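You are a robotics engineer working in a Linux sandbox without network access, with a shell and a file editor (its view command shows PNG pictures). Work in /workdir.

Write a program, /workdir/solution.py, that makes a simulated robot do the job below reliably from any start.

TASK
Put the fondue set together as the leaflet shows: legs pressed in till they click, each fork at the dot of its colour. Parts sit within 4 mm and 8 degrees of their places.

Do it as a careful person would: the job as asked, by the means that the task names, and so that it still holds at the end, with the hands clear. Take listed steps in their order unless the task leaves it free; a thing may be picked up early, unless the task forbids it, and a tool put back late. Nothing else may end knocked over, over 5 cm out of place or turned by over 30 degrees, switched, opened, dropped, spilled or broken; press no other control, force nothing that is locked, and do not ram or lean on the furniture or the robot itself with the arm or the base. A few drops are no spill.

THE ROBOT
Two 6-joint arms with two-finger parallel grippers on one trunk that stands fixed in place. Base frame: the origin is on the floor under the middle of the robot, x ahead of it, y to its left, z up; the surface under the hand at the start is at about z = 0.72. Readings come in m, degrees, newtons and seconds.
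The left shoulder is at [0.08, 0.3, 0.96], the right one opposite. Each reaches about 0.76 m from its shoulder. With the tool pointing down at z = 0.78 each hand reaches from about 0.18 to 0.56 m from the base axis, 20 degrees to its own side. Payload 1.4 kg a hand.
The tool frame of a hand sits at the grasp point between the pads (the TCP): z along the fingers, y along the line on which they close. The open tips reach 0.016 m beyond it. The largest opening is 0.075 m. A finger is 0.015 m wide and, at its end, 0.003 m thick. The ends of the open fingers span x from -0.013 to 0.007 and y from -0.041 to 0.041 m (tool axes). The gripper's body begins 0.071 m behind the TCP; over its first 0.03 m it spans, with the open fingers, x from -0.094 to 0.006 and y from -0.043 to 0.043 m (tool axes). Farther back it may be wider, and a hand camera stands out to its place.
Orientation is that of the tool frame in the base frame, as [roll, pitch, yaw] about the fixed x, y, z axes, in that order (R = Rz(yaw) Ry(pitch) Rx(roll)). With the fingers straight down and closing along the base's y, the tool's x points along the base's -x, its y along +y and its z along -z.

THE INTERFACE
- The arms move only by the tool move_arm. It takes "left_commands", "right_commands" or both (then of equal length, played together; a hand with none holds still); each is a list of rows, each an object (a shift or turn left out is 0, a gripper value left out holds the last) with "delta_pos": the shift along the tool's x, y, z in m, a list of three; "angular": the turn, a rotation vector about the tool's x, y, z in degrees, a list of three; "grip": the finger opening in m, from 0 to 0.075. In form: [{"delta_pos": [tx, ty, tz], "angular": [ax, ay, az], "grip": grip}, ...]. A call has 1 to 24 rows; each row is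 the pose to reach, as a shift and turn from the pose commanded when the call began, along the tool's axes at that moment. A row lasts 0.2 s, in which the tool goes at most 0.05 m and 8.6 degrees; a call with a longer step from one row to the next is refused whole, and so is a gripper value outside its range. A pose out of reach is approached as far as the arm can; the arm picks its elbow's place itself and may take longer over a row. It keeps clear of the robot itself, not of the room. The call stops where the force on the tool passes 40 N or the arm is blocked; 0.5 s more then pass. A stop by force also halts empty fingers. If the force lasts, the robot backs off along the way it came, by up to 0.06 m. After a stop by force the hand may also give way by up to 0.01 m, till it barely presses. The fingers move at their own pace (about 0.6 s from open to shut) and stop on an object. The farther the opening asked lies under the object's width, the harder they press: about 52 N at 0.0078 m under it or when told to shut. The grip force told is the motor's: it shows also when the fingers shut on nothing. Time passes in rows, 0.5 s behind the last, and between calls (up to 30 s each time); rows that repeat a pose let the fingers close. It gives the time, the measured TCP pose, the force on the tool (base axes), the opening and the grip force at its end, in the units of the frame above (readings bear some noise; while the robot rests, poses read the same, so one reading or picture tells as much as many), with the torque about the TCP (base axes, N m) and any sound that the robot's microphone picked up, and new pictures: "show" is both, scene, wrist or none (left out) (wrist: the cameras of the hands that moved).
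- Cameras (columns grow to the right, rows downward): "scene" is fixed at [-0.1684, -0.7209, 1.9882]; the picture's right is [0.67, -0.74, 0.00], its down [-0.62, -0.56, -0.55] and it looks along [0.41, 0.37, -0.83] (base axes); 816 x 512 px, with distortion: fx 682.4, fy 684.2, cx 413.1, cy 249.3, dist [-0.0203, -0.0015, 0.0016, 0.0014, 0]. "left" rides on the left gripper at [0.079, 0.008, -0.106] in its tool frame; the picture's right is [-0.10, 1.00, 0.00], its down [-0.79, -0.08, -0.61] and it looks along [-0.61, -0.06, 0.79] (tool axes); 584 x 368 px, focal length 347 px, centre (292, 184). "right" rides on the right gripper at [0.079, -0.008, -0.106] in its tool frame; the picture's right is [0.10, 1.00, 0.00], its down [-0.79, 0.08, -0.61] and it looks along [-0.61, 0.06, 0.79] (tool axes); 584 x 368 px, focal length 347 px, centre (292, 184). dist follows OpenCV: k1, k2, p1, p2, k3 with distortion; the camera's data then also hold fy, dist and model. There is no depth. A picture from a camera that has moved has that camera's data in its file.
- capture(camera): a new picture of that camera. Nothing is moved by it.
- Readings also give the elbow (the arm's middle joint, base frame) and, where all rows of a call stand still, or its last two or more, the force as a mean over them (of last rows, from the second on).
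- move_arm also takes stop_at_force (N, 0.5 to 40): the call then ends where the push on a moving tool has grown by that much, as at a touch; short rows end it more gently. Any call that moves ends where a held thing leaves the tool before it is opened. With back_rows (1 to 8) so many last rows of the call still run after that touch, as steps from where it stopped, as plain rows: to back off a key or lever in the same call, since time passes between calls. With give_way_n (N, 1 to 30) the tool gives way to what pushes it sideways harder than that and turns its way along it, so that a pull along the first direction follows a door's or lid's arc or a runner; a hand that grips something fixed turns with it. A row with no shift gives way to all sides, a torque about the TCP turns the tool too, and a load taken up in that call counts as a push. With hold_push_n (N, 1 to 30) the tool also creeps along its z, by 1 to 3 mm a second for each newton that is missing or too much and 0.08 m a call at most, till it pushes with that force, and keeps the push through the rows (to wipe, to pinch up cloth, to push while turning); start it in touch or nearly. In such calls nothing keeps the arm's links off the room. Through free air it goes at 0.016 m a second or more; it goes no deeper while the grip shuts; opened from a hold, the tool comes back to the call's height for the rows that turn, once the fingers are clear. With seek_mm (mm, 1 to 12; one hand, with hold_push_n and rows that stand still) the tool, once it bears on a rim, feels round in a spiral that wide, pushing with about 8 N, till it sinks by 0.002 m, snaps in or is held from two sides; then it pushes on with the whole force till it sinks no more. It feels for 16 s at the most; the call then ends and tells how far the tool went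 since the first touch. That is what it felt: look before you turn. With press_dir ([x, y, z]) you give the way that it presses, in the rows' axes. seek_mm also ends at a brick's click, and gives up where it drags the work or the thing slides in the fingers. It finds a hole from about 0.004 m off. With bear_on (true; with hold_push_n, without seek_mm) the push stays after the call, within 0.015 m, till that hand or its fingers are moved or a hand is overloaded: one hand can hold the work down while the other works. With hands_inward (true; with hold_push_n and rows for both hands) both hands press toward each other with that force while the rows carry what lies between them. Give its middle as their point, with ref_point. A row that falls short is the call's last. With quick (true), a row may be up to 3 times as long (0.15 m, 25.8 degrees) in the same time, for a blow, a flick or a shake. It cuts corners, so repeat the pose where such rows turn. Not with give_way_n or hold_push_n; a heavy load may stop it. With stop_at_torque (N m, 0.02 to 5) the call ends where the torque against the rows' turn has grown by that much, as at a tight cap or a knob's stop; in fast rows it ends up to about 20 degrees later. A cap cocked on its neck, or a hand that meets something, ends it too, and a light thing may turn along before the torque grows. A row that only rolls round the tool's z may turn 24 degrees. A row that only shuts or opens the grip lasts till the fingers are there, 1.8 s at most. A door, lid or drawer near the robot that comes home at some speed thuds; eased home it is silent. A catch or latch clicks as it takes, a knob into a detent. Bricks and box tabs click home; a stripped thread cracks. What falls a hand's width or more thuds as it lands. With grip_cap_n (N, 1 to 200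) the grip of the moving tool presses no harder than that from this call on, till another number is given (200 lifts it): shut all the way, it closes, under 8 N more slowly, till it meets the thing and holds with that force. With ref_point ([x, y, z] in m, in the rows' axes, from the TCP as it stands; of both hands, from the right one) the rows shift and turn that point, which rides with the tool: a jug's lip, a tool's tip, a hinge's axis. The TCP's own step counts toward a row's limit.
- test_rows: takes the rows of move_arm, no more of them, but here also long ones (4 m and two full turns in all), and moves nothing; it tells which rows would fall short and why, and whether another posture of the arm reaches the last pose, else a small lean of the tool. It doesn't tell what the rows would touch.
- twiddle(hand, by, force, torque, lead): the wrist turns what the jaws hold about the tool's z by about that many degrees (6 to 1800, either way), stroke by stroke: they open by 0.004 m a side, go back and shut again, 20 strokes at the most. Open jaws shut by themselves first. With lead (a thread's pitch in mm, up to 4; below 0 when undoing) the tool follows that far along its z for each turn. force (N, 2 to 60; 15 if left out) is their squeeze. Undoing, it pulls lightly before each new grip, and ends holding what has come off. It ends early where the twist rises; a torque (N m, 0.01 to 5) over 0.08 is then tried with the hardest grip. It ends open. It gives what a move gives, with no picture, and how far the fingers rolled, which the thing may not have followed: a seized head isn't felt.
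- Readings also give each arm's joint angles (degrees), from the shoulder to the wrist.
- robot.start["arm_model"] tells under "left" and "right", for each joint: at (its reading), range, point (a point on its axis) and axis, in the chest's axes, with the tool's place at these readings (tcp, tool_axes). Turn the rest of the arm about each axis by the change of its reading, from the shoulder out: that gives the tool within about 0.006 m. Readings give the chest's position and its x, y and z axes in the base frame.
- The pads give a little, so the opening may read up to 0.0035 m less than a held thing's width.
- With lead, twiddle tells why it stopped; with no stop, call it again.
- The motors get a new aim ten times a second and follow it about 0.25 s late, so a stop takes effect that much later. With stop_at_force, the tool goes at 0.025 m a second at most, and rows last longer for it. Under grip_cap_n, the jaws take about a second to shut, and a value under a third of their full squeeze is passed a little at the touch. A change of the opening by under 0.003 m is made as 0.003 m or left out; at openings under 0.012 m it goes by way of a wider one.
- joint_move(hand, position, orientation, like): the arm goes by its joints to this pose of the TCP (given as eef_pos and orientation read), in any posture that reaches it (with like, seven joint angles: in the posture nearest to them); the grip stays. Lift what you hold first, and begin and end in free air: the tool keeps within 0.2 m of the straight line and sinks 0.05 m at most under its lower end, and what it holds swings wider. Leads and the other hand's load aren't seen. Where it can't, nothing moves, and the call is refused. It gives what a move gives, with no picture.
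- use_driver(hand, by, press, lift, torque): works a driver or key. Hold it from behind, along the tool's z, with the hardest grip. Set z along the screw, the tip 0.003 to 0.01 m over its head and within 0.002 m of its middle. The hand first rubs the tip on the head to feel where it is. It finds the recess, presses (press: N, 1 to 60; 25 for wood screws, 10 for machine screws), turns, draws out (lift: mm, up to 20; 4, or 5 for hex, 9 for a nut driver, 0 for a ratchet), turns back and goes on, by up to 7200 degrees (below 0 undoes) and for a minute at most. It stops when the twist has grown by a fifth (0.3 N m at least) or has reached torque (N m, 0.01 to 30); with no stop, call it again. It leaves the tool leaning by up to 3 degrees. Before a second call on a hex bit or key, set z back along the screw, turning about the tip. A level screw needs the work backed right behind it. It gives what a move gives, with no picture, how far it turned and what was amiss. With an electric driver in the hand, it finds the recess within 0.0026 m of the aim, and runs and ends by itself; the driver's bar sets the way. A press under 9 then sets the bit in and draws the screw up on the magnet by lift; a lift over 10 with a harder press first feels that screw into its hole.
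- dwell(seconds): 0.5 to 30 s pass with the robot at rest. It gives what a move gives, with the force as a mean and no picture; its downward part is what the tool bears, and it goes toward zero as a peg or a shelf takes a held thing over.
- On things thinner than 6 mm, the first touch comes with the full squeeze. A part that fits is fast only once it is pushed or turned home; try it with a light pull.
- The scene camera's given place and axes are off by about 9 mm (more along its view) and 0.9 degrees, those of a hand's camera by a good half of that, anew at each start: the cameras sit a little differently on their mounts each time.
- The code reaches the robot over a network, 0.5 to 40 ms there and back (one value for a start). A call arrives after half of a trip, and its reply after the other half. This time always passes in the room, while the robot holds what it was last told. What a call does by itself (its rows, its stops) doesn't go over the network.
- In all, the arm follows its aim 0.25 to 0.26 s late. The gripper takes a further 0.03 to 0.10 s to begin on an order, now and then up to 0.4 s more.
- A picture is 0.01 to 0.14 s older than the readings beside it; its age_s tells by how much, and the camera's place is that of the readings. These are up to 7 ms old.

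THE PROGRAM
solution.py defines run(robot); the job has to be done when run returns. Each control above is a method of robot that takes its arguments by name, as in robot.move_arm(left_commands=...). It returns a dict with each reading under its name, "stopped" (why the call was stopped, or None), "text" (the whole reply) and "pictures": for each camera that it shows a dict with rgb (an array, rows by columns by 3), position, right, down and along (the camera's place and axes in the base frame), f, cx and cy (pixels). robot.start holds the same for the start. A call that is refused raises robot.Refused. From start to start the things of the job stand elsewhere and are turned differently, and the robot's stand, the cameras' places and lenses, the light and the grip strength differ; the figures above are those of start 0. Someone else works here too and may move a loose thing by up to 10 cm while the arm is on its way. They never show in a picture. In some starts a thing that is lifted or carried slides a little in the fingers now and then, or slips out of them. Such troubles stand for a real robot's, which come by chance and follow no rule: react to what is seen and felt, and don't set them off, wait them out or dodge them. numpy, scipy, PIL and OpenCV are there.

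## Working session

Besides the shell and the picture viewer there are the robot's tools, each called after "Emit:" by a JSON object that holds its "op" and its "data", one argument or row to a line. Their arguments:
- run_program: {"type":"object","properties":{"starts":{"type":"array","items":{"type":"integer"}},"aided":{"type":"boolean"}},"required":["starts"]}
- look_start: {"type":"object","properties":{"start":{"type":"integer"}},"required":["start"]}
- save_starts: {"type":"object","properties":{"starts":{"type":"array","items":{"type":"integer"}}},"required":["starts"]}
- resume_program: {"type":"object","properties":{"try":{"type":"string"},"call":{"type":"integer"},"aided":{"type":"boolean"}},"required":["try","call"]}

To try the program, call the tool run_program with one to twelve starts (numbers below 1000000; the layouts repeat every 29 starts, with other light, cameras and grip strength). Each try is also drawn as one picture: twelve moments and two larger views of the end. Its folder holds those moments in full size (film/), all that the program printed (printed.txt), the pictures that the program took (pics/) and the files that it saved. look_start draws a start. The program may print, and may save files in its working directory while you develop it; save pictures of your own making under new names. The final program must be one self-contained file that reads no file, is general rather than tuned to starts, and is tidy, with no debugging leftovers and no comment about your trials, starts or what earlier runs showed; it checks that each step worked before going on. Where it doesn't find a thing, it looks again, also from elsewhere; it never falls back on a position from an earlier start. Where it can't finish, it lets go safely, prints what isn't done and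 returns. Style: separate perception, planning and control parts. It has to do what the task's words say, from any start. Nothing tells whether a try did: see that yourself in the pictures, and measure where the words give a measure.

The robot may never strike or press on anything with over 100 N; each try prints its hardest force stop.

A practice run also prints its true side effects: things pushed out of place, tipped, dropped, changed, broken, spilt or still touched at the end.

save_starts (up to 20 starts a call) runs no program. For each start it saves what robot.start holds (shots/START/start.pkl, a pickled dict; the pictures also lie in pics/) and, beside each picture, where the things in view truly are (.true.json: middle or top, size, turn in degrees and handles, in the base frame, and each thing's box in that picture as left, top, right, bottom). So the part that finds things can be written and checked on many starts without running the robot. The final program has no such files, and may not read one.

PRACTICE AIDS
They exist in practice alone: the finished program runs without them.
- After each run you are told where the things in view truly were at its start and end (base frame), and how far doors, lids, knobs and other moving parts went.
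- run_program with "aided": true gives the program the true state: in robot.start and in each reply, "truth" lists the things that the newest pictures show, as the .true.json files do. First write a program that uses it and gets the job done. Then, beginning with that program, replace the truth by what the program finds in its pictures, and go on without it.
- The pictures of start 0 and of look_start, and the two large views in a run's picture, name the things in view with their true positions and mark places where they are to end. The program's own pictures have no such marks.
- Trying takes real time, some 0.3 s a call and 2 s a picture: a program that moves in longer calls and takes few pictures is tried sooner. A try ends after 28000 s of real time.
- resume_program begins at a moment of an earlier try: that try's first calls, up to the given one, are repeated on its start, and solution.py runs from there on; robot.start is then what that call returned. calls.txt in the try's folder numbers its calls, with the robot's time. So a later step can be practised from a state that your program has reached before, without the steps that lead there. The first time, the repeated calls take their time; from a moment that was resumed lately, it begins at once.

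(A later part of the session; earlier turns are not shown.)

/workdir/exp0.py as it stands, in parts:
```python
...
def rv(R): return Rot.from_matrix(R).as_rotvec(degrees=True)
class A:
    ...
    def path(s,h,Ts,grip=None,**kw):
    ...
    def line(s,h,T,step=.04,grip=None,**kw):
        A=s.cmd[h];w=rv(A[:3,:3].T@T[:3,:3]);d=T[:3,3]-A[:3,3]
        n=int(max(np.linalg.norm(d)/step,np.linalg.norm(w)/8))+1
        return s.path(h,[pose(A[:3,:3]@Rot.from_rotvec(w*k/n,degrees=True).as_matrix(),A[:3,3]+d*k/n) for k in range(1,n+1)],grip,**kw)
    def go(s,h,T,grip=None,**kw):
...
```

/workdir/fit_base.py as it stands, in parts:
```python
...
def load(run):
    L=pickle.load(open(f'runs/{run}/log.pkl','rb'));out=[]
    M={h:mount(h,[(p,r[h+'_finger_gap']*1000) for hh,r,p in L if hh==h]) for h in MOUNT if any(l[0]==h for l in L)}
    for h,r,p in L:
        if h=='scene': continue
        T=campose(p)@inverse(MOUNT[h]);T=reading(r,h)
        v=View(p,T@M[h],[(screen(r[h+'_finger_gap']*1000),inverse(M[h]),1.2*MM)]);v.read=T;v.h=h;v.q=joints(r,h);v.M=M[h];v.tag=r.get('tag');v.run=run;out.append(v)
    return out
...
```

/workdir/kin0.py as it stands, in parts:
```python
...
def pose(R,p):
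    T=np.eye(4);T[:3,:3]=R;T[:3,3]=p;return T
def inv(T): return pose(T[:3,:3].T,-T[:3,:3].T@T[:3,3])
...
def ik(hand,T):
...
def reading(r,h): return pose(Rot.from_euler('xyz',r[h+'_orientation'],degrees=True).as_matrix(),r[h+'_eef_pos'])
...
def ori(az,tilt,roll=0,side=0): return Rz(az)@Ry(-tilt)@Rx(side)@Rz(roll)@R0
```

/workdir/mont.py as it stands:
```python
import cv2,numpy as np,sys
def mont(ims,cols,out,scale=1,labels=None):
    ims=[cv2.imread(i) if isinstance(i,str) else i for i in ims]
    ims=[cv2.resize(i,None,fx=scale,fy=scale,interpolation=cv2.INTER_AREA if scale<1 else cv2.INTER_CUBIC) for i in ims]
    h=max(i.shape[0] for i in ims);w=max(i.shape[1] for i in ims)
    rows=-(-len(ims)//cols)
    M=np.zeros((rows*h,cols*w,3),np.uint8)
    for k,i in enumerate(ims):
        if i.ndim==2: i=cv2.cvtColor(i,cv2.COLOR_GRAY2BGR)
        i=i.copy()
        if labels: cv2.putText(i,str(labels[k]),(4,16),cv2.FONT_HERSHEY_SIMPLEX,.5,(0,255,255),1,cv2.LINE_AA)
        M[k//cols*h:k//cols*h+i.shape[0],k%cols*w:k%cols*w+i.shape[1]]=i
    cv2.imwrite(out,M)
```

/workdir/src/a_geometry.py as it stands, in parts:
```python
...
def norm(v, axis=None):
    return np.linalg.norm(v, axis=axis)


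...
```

View /workdir/v/a.png

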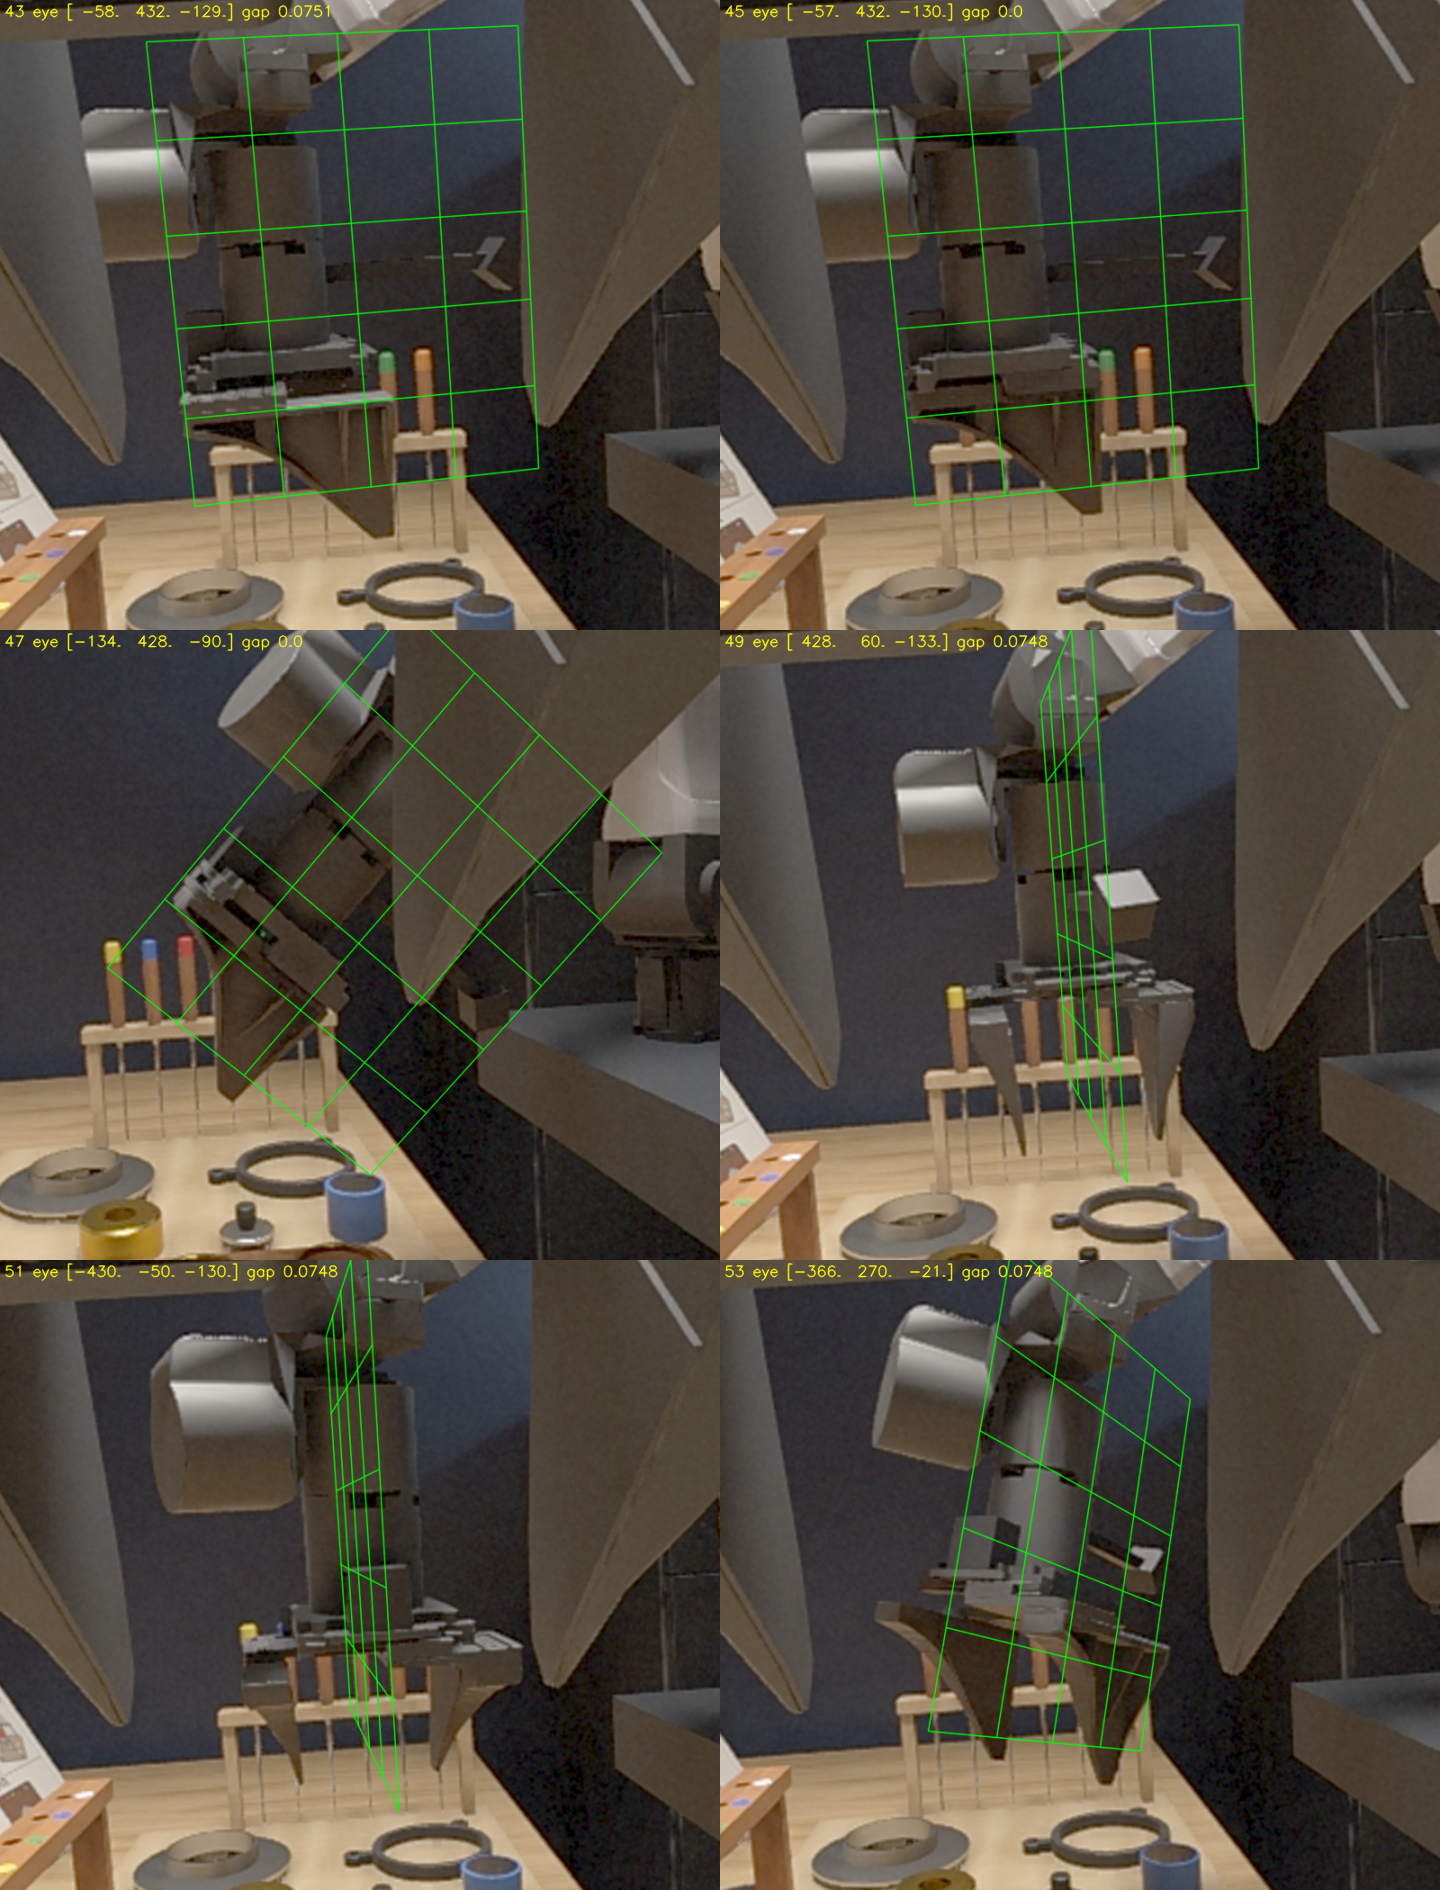

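```bash
cd /workdir; python3 - <<'E'
import json,glob
d=json.load(open('shots/23/pics/'+sorted(x.split('/')[-1] for x in glob.glob('shots/23/pics/*scene*.true.json'))[0]))
print(json.dumps(d)[:1500])
import collections
for s in range(29):
    T={}
    for st in (s,s+29):
        for f in glob.glob(f'shots/{st}/pics/*.true.json'):
            d=json.load(open(f));d=d if isinstance(d,list) else d.get('things',d)
            for t in d: T.setdefault(t['name'],t)
    print(s,len(T),[k for k in T] if s<2 else '')
E
```

```text
{"time_s": 0.0, "things": [{"name": "fondue base", "centre": [0.449, -0.095, 0.799], "size": [0.296, 0.286, 0.14], "yaw": -174.0, "tilt": 0, "foot_top_z": [0.729, 0.869], "box": [275, 190, 448, 368]}, {"name": "fondue burner", "centre": [0.681, -0.256, 0.741], "size": [0.052, 0.052, 0.03], "yaw": -120.0, "tilt": 13, "foot_top_z": [0.718, 0.763], "box": [490, 194, 520, 223]}, {"name": "fuel tin", "centre": [0.35, -0.31, 0.747], "size": [0.043, 0.043, 0.036], "yaw": -90.0, "tilt": 0, "foot_top_z": [0.729, 0.765], "box": [449, 350, 477, 381]}, {"name": "burner cover", "centre": [0.52, -0.31, 0.742], "size": [0.06, 0.06, 0.027], "yaw": -90.0, "tilt": 0, "foot_top_z": [0.729, 0.756], "box": [485, 268, 518, 304]}, {"name": "flame snuffer", "centre": [0.43, -0.31, 0.742], "size": [0.04, 0.04, 0.027], "yaw": -90.0, "tilt": 0, "foot_top_z": [0.729, 0.756], "box": [469, 317, 492, 339]}, {"name": "pot ring", "centre": [0.392, -0.425, 0.736], "size": [0.135, 0.129, 0.014], "yaw": -90.0, "tilt": 0, "foot_top_z": [0.729, 0.743], "box": [487, 341, 566, 422]}, {"name": "fondue pot", "centre": [0.497, 0.322, 0.767], "size": [0.132, 0.216, 0.076], "yaw": 176.0, "tilt": 0, "foot_top_z": [0.729, 0.805], "box": [155, 136, 254, 209]}, {"name": "splash guard", "centre": [0.57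, -0.43, 0.741], "size": [0.136, 0.136, 0.025], "yaw": -90.0, "tilt": 0, "foot_top_z": [0.729, 0.754], "box": [534, 257, 610, 325]}, {"name": "sauce cup", "centre": [0.339, 0.265, 0.746], "size": [0.054, 0.051, 0.035], "yaw": -
0 15 ['fondue base', 'fondue burner', 'fuel tin', 'burner cover', 'flame snuffer', 'pot ring', 'fondue pot', 'splash guard', 'sauce cup', 'red fondue fork', 'orange fondue fork', 'yellow fondue fork', 'green fondue fork', 'blue fondue fork', 'white fondue fork']
1 14 ['fondue base', 'fondue burner', 'fuel tin', 'burner cover', 'flame snuffer', 'pot ring', 'fondue pot', 'splash guard', 'sauce cup', 'red fondue fork', 'orange fondue fork', 'yellow fondue fork', 'blue fondue fork', 'green fondue fork']
2 13 
3 14 
4 13 
5 13 
6 14 
7 15 
8 13 
9 13 
10 13 
11 13 
12 13 
13 14 
14 13 
15 13 
16 13 
17 13 
18 13 
19 13 
20 13 
21 13 
22 13 
23 13 
24 13 
25 13 
26 13 
27 13 
28 13 
```

```bash
cd /workdir; python3 - <<'E'
import pickle,numpy as np
from mont import mont
ims=[];lab=[]
for s in (1,4,7,12,19,23):
    P=pickle.load(open(f'shots/{s}/start.pkl','rb'))['pictures']
    for h in ('left','right'): ims.append(np.ascontiguousarray(P[h]['rgb'][::-1,::-1,::-1]));lab.append(f'{s} {h}')
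mont(ims,4,'v/a.png',labels=lab,scale=.8)
E
```

```text
(no output)
```

View /workdir/v/a.png

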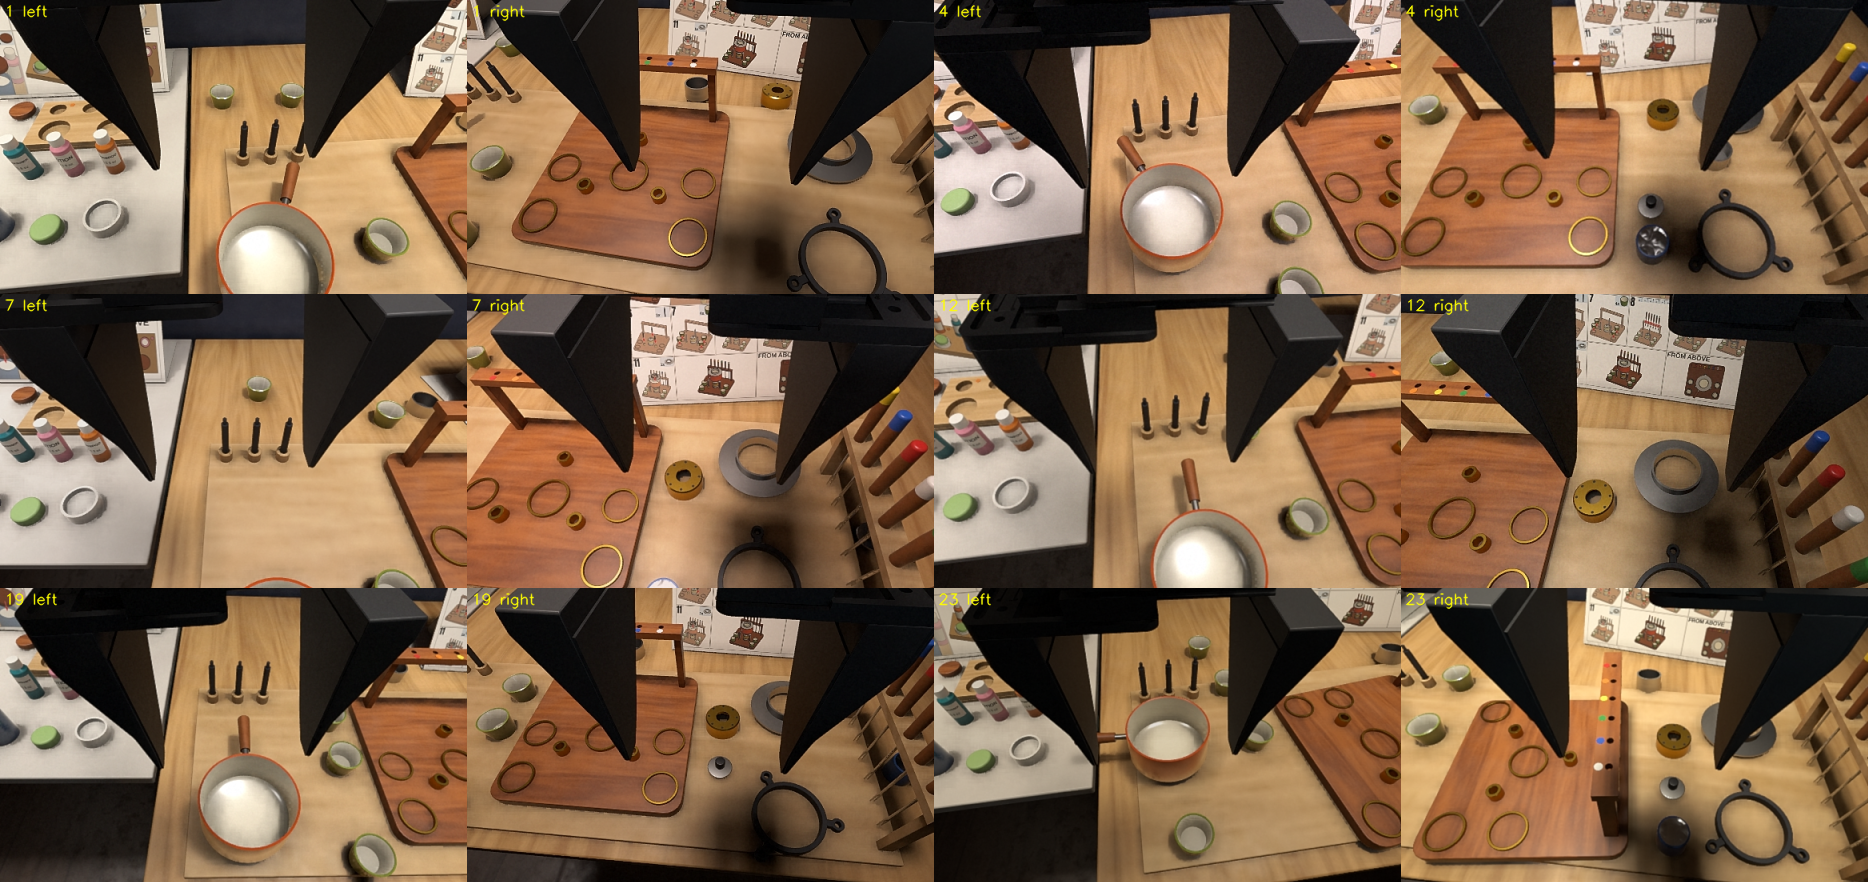

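```bash
cd /workdir; cat > layouts.py <<'E'
import json,glob,numpy as np
NAMES={'fondue base':'base','fondue burner':'burner','fuel tin':'tin','burner cover':'cover','flame snuffer':'snuffer','pot ring':'ring','fondue pot':'pot','splash guard':'guard','sauce cup':'cup'}
def truth(s):
    out=[]
    for st in (s%29,s%29+29):
        for f in glob.glob(f'/workdir/shots/{st}/pics/*.true.json'):
            for t in json.load(open(f))['things']:
                n=NAMES.get(t['name'],t['name'].replace(' fondue',''))
                if not any(m==n and np.linalg.norm(np.subtract(c,t['centre']))<.02 for m,c,_,_ in out): out.append((n,t['centre'],t['yaw'],t['tilt']))
    return out
if __name__=='__main__':
    for s in range(29):
        T=truth(s);f=lambda t:f"{t[1][0]*1000:.0f},{t[1][1]*1000:.0f}"+(f"/{t[3]}" if t[3] else '')
        fk=[t for t in T if t[0]=='orange fork']
        print(s,'rack',f(fk[0]) if fk else '?',' '.join(t[0][:3]+' '+f(t)+(f'@{t[2]+90:.0f}' if t[0] in('base','pot','ring') and t[2]!=-90 else '') for t in sorted(T,key=lambda t:t[0]) if 'fork' not in t[0]))
E
python3 layouts.py
```

```text
0 rack 255,-537 bas 385,-110 bur 510,-310 cov 420,-310 cup 262,135 cup 195,43/21 cup 415,185 gua 470,-430 pot 350,298@182 rin 292,-425 snu 330,-310 tin 197,-213/26
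1 rack 255,-587 bas 385,-160 bur 592,-231/10 cov 590,-393/10 cup 234,63 cup 358,85 cup 709,285 cup 701,131 gua 470,-480 pot 372,233@157 rin 292,-475 snu 371,-639 tin 187,-345/15
2 rack 304,-535 bas 430,-106@1 bur 625,-116/14 cov 467,-306 cup 308,90 cup 409,97 cup 658,84 cup 697,272 gua 518,-426 pot 340,299@234 rin 341,-422@1 snu 361,-297 tin 276,-304
3 rack 305,-537 bas 435,-110 bur 627,-200/15 cov 682,-43 cup 246,128/23 cup 391,115 cup 467,130 cup 686,150 gua 520,-430 pot 449,346@-89 rin 295,-430@4 snu 243,-205/33 tin 448,-316
4 rack 301,-536 bas 426,-108@1 bur 465,-416 cov 557,-334 cup 274,140 cup 363,113 cup 562,111 cup 707,-78 gua 584,-462 pot 423,298@204 rin 337,-424@1 snu 373,-308 tin 311,-308
5 rack 305,-537 bas 435,-110 bur 635,-302/12 cov 470,-310 cup 308,99 cup 383,182 cup 536,101 cup 628,36/18 gua 520,-430 pot 380,354@245 rin 342,-425 snu 242,-283/8 tin 309,-314
6 rack 260,-464 bas 385,-35@1 bur 583,-161/13 cov 422,-235 cup 338,189 cup 417,211 cup 667,-34 cup 232,182 gua 474,-354 pot 322,329@181 rin 296,-352@1 snu 283,-225 tin 191,-243/17
7 rack 255,-537 bas 385,-110 bur 665,-98 cov 420,-310 cup 304,105 cup 631,-12 cup 714,241 gua 470,-430 pot 247,293@266 rin 292,-425 snu 360,-586 tin 250,-310
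8 rack 289,-541 bas 424,-115@-1 bur 617,-160/14 cov 457,-315 cup 276,102 cup 364,136 cup 700,122 cup 737,268 gua 505,-436 pot 370,251@179 rin 328,-429@-1 snu 367,-314 tin 287,-314
9 rack 256,-547 bas 387,-120 bur 512,-320 cov 422,-320 cup 239,101 cup 333,68 cup 627,-56 cup 578,119/21 gua 471,-440 pot 303,289@-42 rin 294,-435 snu 312,-323 tin 209,-199
10 rack 305,-537 bas 435,-110 bur 646,-36 cov 470,-310 cup 305,115 cup 430,94 cup 461,302 cup 606,81 gua 520,-430 pot 313,286@263 rin 342,-425 snu 307,-319 tin 237,-268/16
11 rack 255,-587 bas 385,-160 bur 589,-271/11 cov 420,-360 cup 230,41 cup 352,101 cup 701,141 cup 435,84 gua 535,-427 pot 372,261@-10 rin 293,-475 snu 330,-360 tin 187,-222/15
12 rack 255,-537 bas 385,-110 bur 671,-88 cov 411,-307 cup 197,141/25 cup 339,95 cup 503,143 cup 722,88 gua 470,-430 pot 327,255@180 rin 293,-425 snu 192,-225/8 tin 250,-310
13 rack 255,-487 bas 385,-60 bur 576,-203/16 cov 420,-260 cup 298,153 cup 588,287/13 cup 631,-37 gua 470,-380 pot 339,354@227 rin 283,-387@175 snu 330,-260 tin 206,-217
14 rack 305,-537 bas 435,-110 bur 685,-73 cov 470,-310 cup 305,115 cup 391,115 cup 705,316 cup 651,159 gua 520,-430 pot 377,255@180 rin 342,-425 snu 263,-300 tin 246,-158/25
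15 rack 255,-487 bas 385,-60 bur 547,-252 cov 575,-140/14 cup 228,133 cup 385,183 cup 676,236 cup 707,65 gua 519,-373 pot 352,358@17 rin 292,-375 tin 361,-262
16 rack 305,-587 bas 435,-160 bur 560,-360 cov 470,-360 cup 274,90 cup 421,45 cup 634,-221/14 cup 753,174 gua 520,-480 pot 433,309/8@22 rin 342,-475 snu 324,-367 tin 262,-363
17 rack 305,-537 bas 435,-110 bur 608,-306 cov 470,-310 cup 272,91 cup 365,105 cup 492,129 cup 667,-51 gua 520,-430 pot 403,296@217 rin 342,-425 snu 380,-310 tin 300,-310
18 rack 292,-547 bas 431,-123@-1 bur 552,-326 cov 462,-324 cup 282,100 cup 394,80 cup 690,44 cup 711,-57 gua 509,-445 pot 352,287@201 rin 332,-436@-1 snu 324,-327 tin 238,-327/26
19 rack 343,-527 bas 475,-100 bur 714,-87 cov 509,-300 cup 315,102 cup 469,99 cup 561,100 cup 677,68/14 gua 558,-421 pot 419,265@180 rin 344,-414@264 snu 419,-300 tin 436,-587
20 rack 305,-537 bas 435,-110 bur 640,-299/11 cov 470,-310 cup 259,90 cup 445,151 cup 528,313 cup 712,161 gua 520,-430 pot 337,308@209 rin 319,-437@180 snu 380,-310 tin 245,-185/22
21 rack 303,-520 bas 430,-92 bur 588,-299 cov 466,-292 cup 276,122 cup 422,126 cup 664,-64 cup 731,209 gua 545,-427 pot 395,293@170 rin 339,-407 snu 238,-163/32 tin 296,-293
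22 rack 257,-499 bas 378,-70@1 bur 507,-267 cov 417,-269 cup 334,164 cup 385,245 cup 663,68 cup 574,-48/16 gua 543,-394 pot 260,321@-88 rin 292,-387@1 snu 305,-258 tin 247,-273
23 rack 355,-537 bas 449,-95@-84 bur 681,-256/13 cov 520,-310 cup 339,265 cup 495,124 cup 779,167 cup 636,139 gua 570,-430 pot 497,322@266 rin 392,-425 snu 430,-310 tin 350,-310
24 rack 355,-487 bas 485,-60 bur 688,-282/11 cov 520,-260 cup 318,140 cup 401,155 cup 738,13 cup 654,135 gua 570,-380 pot 388,307@191 rin 392,-375 snu 430,-260 tin 293,-200/20
25 rack 305,-537 bas 435,-110 bur 694,-40 cov 470,-310 cup 265,133 cup 363,127 cup 477,115 cup 717,266 gua 520,-430 pot 409,303@207 rin 342,-425 snu 380,-310 tin 298,-317
26 rack 304,-535 bas 434,-108 bur 652,-81 cov 469,-308 cup 304,117 cup 410,127 cup 693,206 cup 622,115/24 gua 519,-428 pot 397,299@-85 rin 353,-421@182 snu 379,-308 tin 244,-107/22
27 rack 255,-487 bas 385,-60 bur 551,-318 cov 420,-260 cup 235,151 cup 332,158 cup 602,8 cup 748,132 gua 544,-441 pot 292,343@35 rin 292,-375 snu 192,-372/8 tin 266,-267
28 rack 355,-487 bas 485,-60 bur 682,-214/13 cov 520,-260 cup 500,291 cup 480,167 cup 679,-87/18 cup 660,212 gua 570,-380 pot 346,329@90 rin 360,-399@269 snu 393,-262 tin 318,-255
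```

```bash
cd /workdir; cat kin0.py | head -40
cat > solution.py <<'E'
import sys;sys.path.insert(0,'/workdir')
from exp0 import *
def run(robot):
    a=A(robot);log=[]
    def note(tag,h): log.append((tag,h,a.cmd[h].copy(),{k:v for k,v in a.r.items() if k!='pictures'}))
    for h,p,az,tilt in (('right',[.40,-.12,.90],25,15),('left',[.45,0.0,.93],-38,35),('right',[.56,-.1,1.02],22,55)):
        T=pose(ori(az,tilt,0,0),p);a.go(h,T);note('go',h)
        a.r=robot.dwell(seconds=2);note('dwell',h)
        for d in ([0,0,-1],[1,0,0],[0,1,0]):
            for s in [1]*6+[-1]*8+[1]*2:
                T=T.copy();T[:3,3]+=np.array(d)*s*.001;a.path(h,[T]);note(f'{d}{s}',h)
        for ax in (0,1,2):
            for s in [1]*4+[-1]*6+[1]*2:
                T=T.copy();T[:3,:3]=T[:3,:3]@Rot.from_rotvec(np.eye(3)[ax]*s*.4,degrees=True).as_matrix();a.path(h,[T]);note(f'r{ax}{s}',h)
        a.go(h,reading(robot.start,h))
    h='right';T=pose(ori(25,10,0,0),[.31,-.11,.80]);a.go(h,pose(T[:3,:3],[.31,-.11,.95]),grip=0);a.line(h,T);note('above',h)
    T=T.copy();T[2,3]=.782;a.line(h,T)
    for k in range(24):
        T=T.copy();T[2,3]-=.0015;ok=a.path(h,[T]);note('press',h)
        if not ok or a.r['right_force'][2]>28: break
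    a.line(h,pose(T[:3,:3],[.31,-.11,.95]))
    h='left'
    for tilt in (50,60,70):
        for r in np.arange(.66,.78,.005):
            T=pose(ori(-10,tilt,0,0),np.array([.06,.3,.75])+r*np.array([np.cos(np.radians(-10)),np.sin(np.radians(-10)),0]));D=inv(a.cmd[h])@T
            t=robot.test_rows(left_commands=[dict(delta_pos=D[:3,3].tolist(),angular=rv(D[:3,:3]).tolist())])
            q=ik(h,T)
            if r>.68+(tilt-50)*.002: print(tilt,round(r,3),None if q is None else q.round(0),t['text'][:150] if r<.75 else '')
            if q is None: break
    print({k:v for k,v in t.items() if k!='pictures'})
    pickle.dump(log,open('log.pkl','wb'))
E
```

```text
import numpy as np
from scipy.spatial.transform import Rotation as Rot
def Rx(d): c,s=np.cos(np.radians(d)),np.sin(np.radians(d)); return np.array([[1,0,0],[0,c,-s],[0,s,c]])
def Ry(d): c,s=np.cos(np.radians(d)),np.sin(np.radians(d)); return np.array([[c,0,s],[0,1,0],[-s,0,c]])
def Rz(d): c,s=np.cos(np.radians(d)),np.sin(np.radians(d)); return np.array([[c,-s,0],[s,c,0],[0,0,1]])
def pose(R,p):
    T=np.eye(4);T[:3,:3]=R;T[:3,3]=p;return T
def inv(T): return pose(T[:3,:3].T,-T[:3,:3].T@T[:3,3])
R0=np.diag([-1.,1,-1])
SIDE={'right':1,'left':-1}
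LO=np.array([-148,-88,2,-88,2,-118.]);HI=np.array([173,118,175,88,178,118.])
L5=0.0739;TOOL=np.array([0.0437,0,0.1664])
def fk(hand,q):
    s=SIDE[hand];B=Rz(s*q[0]);sh=np.array([0.06,-0.3*s,0.96])
    e=np.array([0.02,0,0])+Ry(q[1])@[0,0,0.264]
    w5=e+Ry(q[1]+q[2]-90)@[0.245,0,0.06]
    A=Ry(q[1]+q[2]+q[3]-180)
    R=B@A@Rx(-s*(q[4]-90))@Rz(-s*q[5])@R0
    return pose(R,sh+B@(w5+A@[0,0,-L5])+R@TOOL)
def ik(hand,T):
    s=SIDE[hand];R=T[:3,:3]
    w=T[:3,3]-R@TOOL-[0.06,-0.3*s,0.96]
    az=np.degrees(np.arctan2(w[1],w[0]));M=Rz(-az)@R@R0
    a=np.degrees(np.arctan2(M[0,2],M[2,2]));b=-np.degrees(np.arcsin(M[1,2]));c=np.degrees(np.arctan2(M[1,0],M[1,1]))
    r=np.hypot(w[0],w[1])-0.02+L5*np.sin(np.radians(a));z=w[2]+L5*np.cos(np.radians(a))
    l1,l2=0.264,np.hypot(.245,.06);d=np.hypot(r,z)
    k=(d*d-l1*l1-l2*l2)/(2*l1*l2)
    if abs(k)>1: return None
    g=np.arccos(k)
    q2=np.degrees(np.arctan2(r,z)-np.arctan2(l2*np.sin(g),l1+l2*np.cos(g)))
    q4=np.degrees(g+np.arctan2(.06,.245))
    q=np.array([s*az,q2,q4,a+180-q2-q4,90-s*b,-s*c])
    return q if np.all(q>=LO) and np.all(q<=HI) else None
def reading(r,h): return pose(Rot.from_euler('xyz',r[h+'_orientation'],degrees=True).as_matrix(),r[h+'_eef_pos'])
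def joints(r,h): return np.array(r[h+'_joint angles'])[[0,1,3,4,5,6]]
def ori(az,tilt,roll=0,side=0): return Rz(az)@Ry(-tilt)@Rx(side)@Rz(roll)@R0
```

Emit:
{"op": "run_program", "data": {
  "starts": [0]
}}

```text
start 0: the program ran to its end; ended at 227 s after 322 calls; force stops 0; side effects: none; picture: runs/007_start0/film.png
truly, at the start (base frame, m): fondue base middle [0.385, -0.11, 0.799], turned -90.0 degrees; fondue burner middle [0.51, -0.31, 0.744], turned -90.0 degrees; fuel tin middle [0.197, -0.213, 0.745], turned -84.0 degrees; burner cover middle [0.42, -0.31, 0.742], turned -90.0 degrees; flame snuffer middle [0.33, -0.31, 0.742], turned -90.0 degrees; pot ring middle [0.292, -0.425, 0.736], turned -90.0 degrees; fondue pot middle [0.35, 0.298, 0.767], turned 92.0 degrees; splash guard middle [0.47, -0.43, 0.741], turned -90.0 degrees; sauce cup middle [0.262, 0.135, 0.746], turned 100.0 degrees; sauce cup middle [0.195, 0.043, 0.744], turned 1.0 degrees; sauce cup middle [0.415, 0.185, 0.746], turned -96.0 degrees; red fondue fork middle [0.363, -0.537, 0.835], turned -90.0 degrees; orange fondue fork middle [0.255, -0.537, 0.835], turned -90.0 degrees; yellow fondue fork middle [0.435, -0.537, 0.835], turned -90.0 degrees; green fondue fork middle [0.291, -0.537, 0.835], turned -90.0 degrees; blue fondue fork middle [0.399, -0.537, 0.835], turned -90.0 degrees
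truly, at the end (base frame, m): fondue base middle [0.385, -0.11, 0.799], turned -90.0 degrees; fondue burner middle [0.51, -0.31, 0.744], turned -90.0 degrees; fuel tin middle [0.197, -0.213, 0.745], turned -84.0 degrees; burner cover middle [0.42, -0.31, 0.742], turned -90.0 degrees; flame snuffer middle [0.33, -0.31, 0.742], turned -90.0 degrees; pot ring middle [0.292, -0.425, 0.736], turned -90.0 degrees; fondue pot middle [0.35, 0.298, 0.767], turned 92.0 degrees; splash guard middle [0.47, -0.43, 0.741], turned -90.0 degrees; sauce cup middle [0.262, 0.135, 0.746], turned 100.0 degrees; sauce cup middle [0.195, 0.043, 0.744], turned 1.0 degrees; sauce cup middle [0.415, 0.185, 0.746], turned -96.0 degrees; sauce cup middle [0.661, 0.008, 0.737], turned 0.0 degrees; red fondue fork middle [0.363, -0.537, 0.835], turned -90.0 degrees; orange fondue fork middle [0.255, -0.537, 0.835], turned -90.0 degrees; yellow fondue fork middle [0.435, -0.537, 0.835], turned -90.0 degrees; green fondue fork middle [0.291, -0.537, 0.835], turned -90.0 degrees
50 0.685 [10. 83. 32. 14. 90.  0.] every row is in reach
50 0.69 [10. 88. 23. 19. 90.  0.] every row is in reach
50 0.695 None left hand would fall short: row 1 (row 1: the arm is stretched; short by 0.007 m and 1.0 degrees; no clear posture reaches the last pose from here; it
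60 0.705 [10. 83. 41. -4. 90. -0.] every row is in reach
60 0.71 [10. 85. 36. -1. 90.  0.] every row is in reach
60 0.715 [10. 88. 29.  2. 90.  0.] every row is in reach
60 0.72 None every row is in reach
70 0.725 [ 10.  87.  41. -18.  90.   0.] every row is in reach
70 0.73 [ 10.  89.  36. -15.  90.  -0.] every row is in reach
70 0.735 [ 10.  92.  29. -11.  90.   0.] every row is in reach
70 0.74 None every row is in reach
{'stopped': None, 'text': 'every row is in reach', 'every row is in reach': ''}
```

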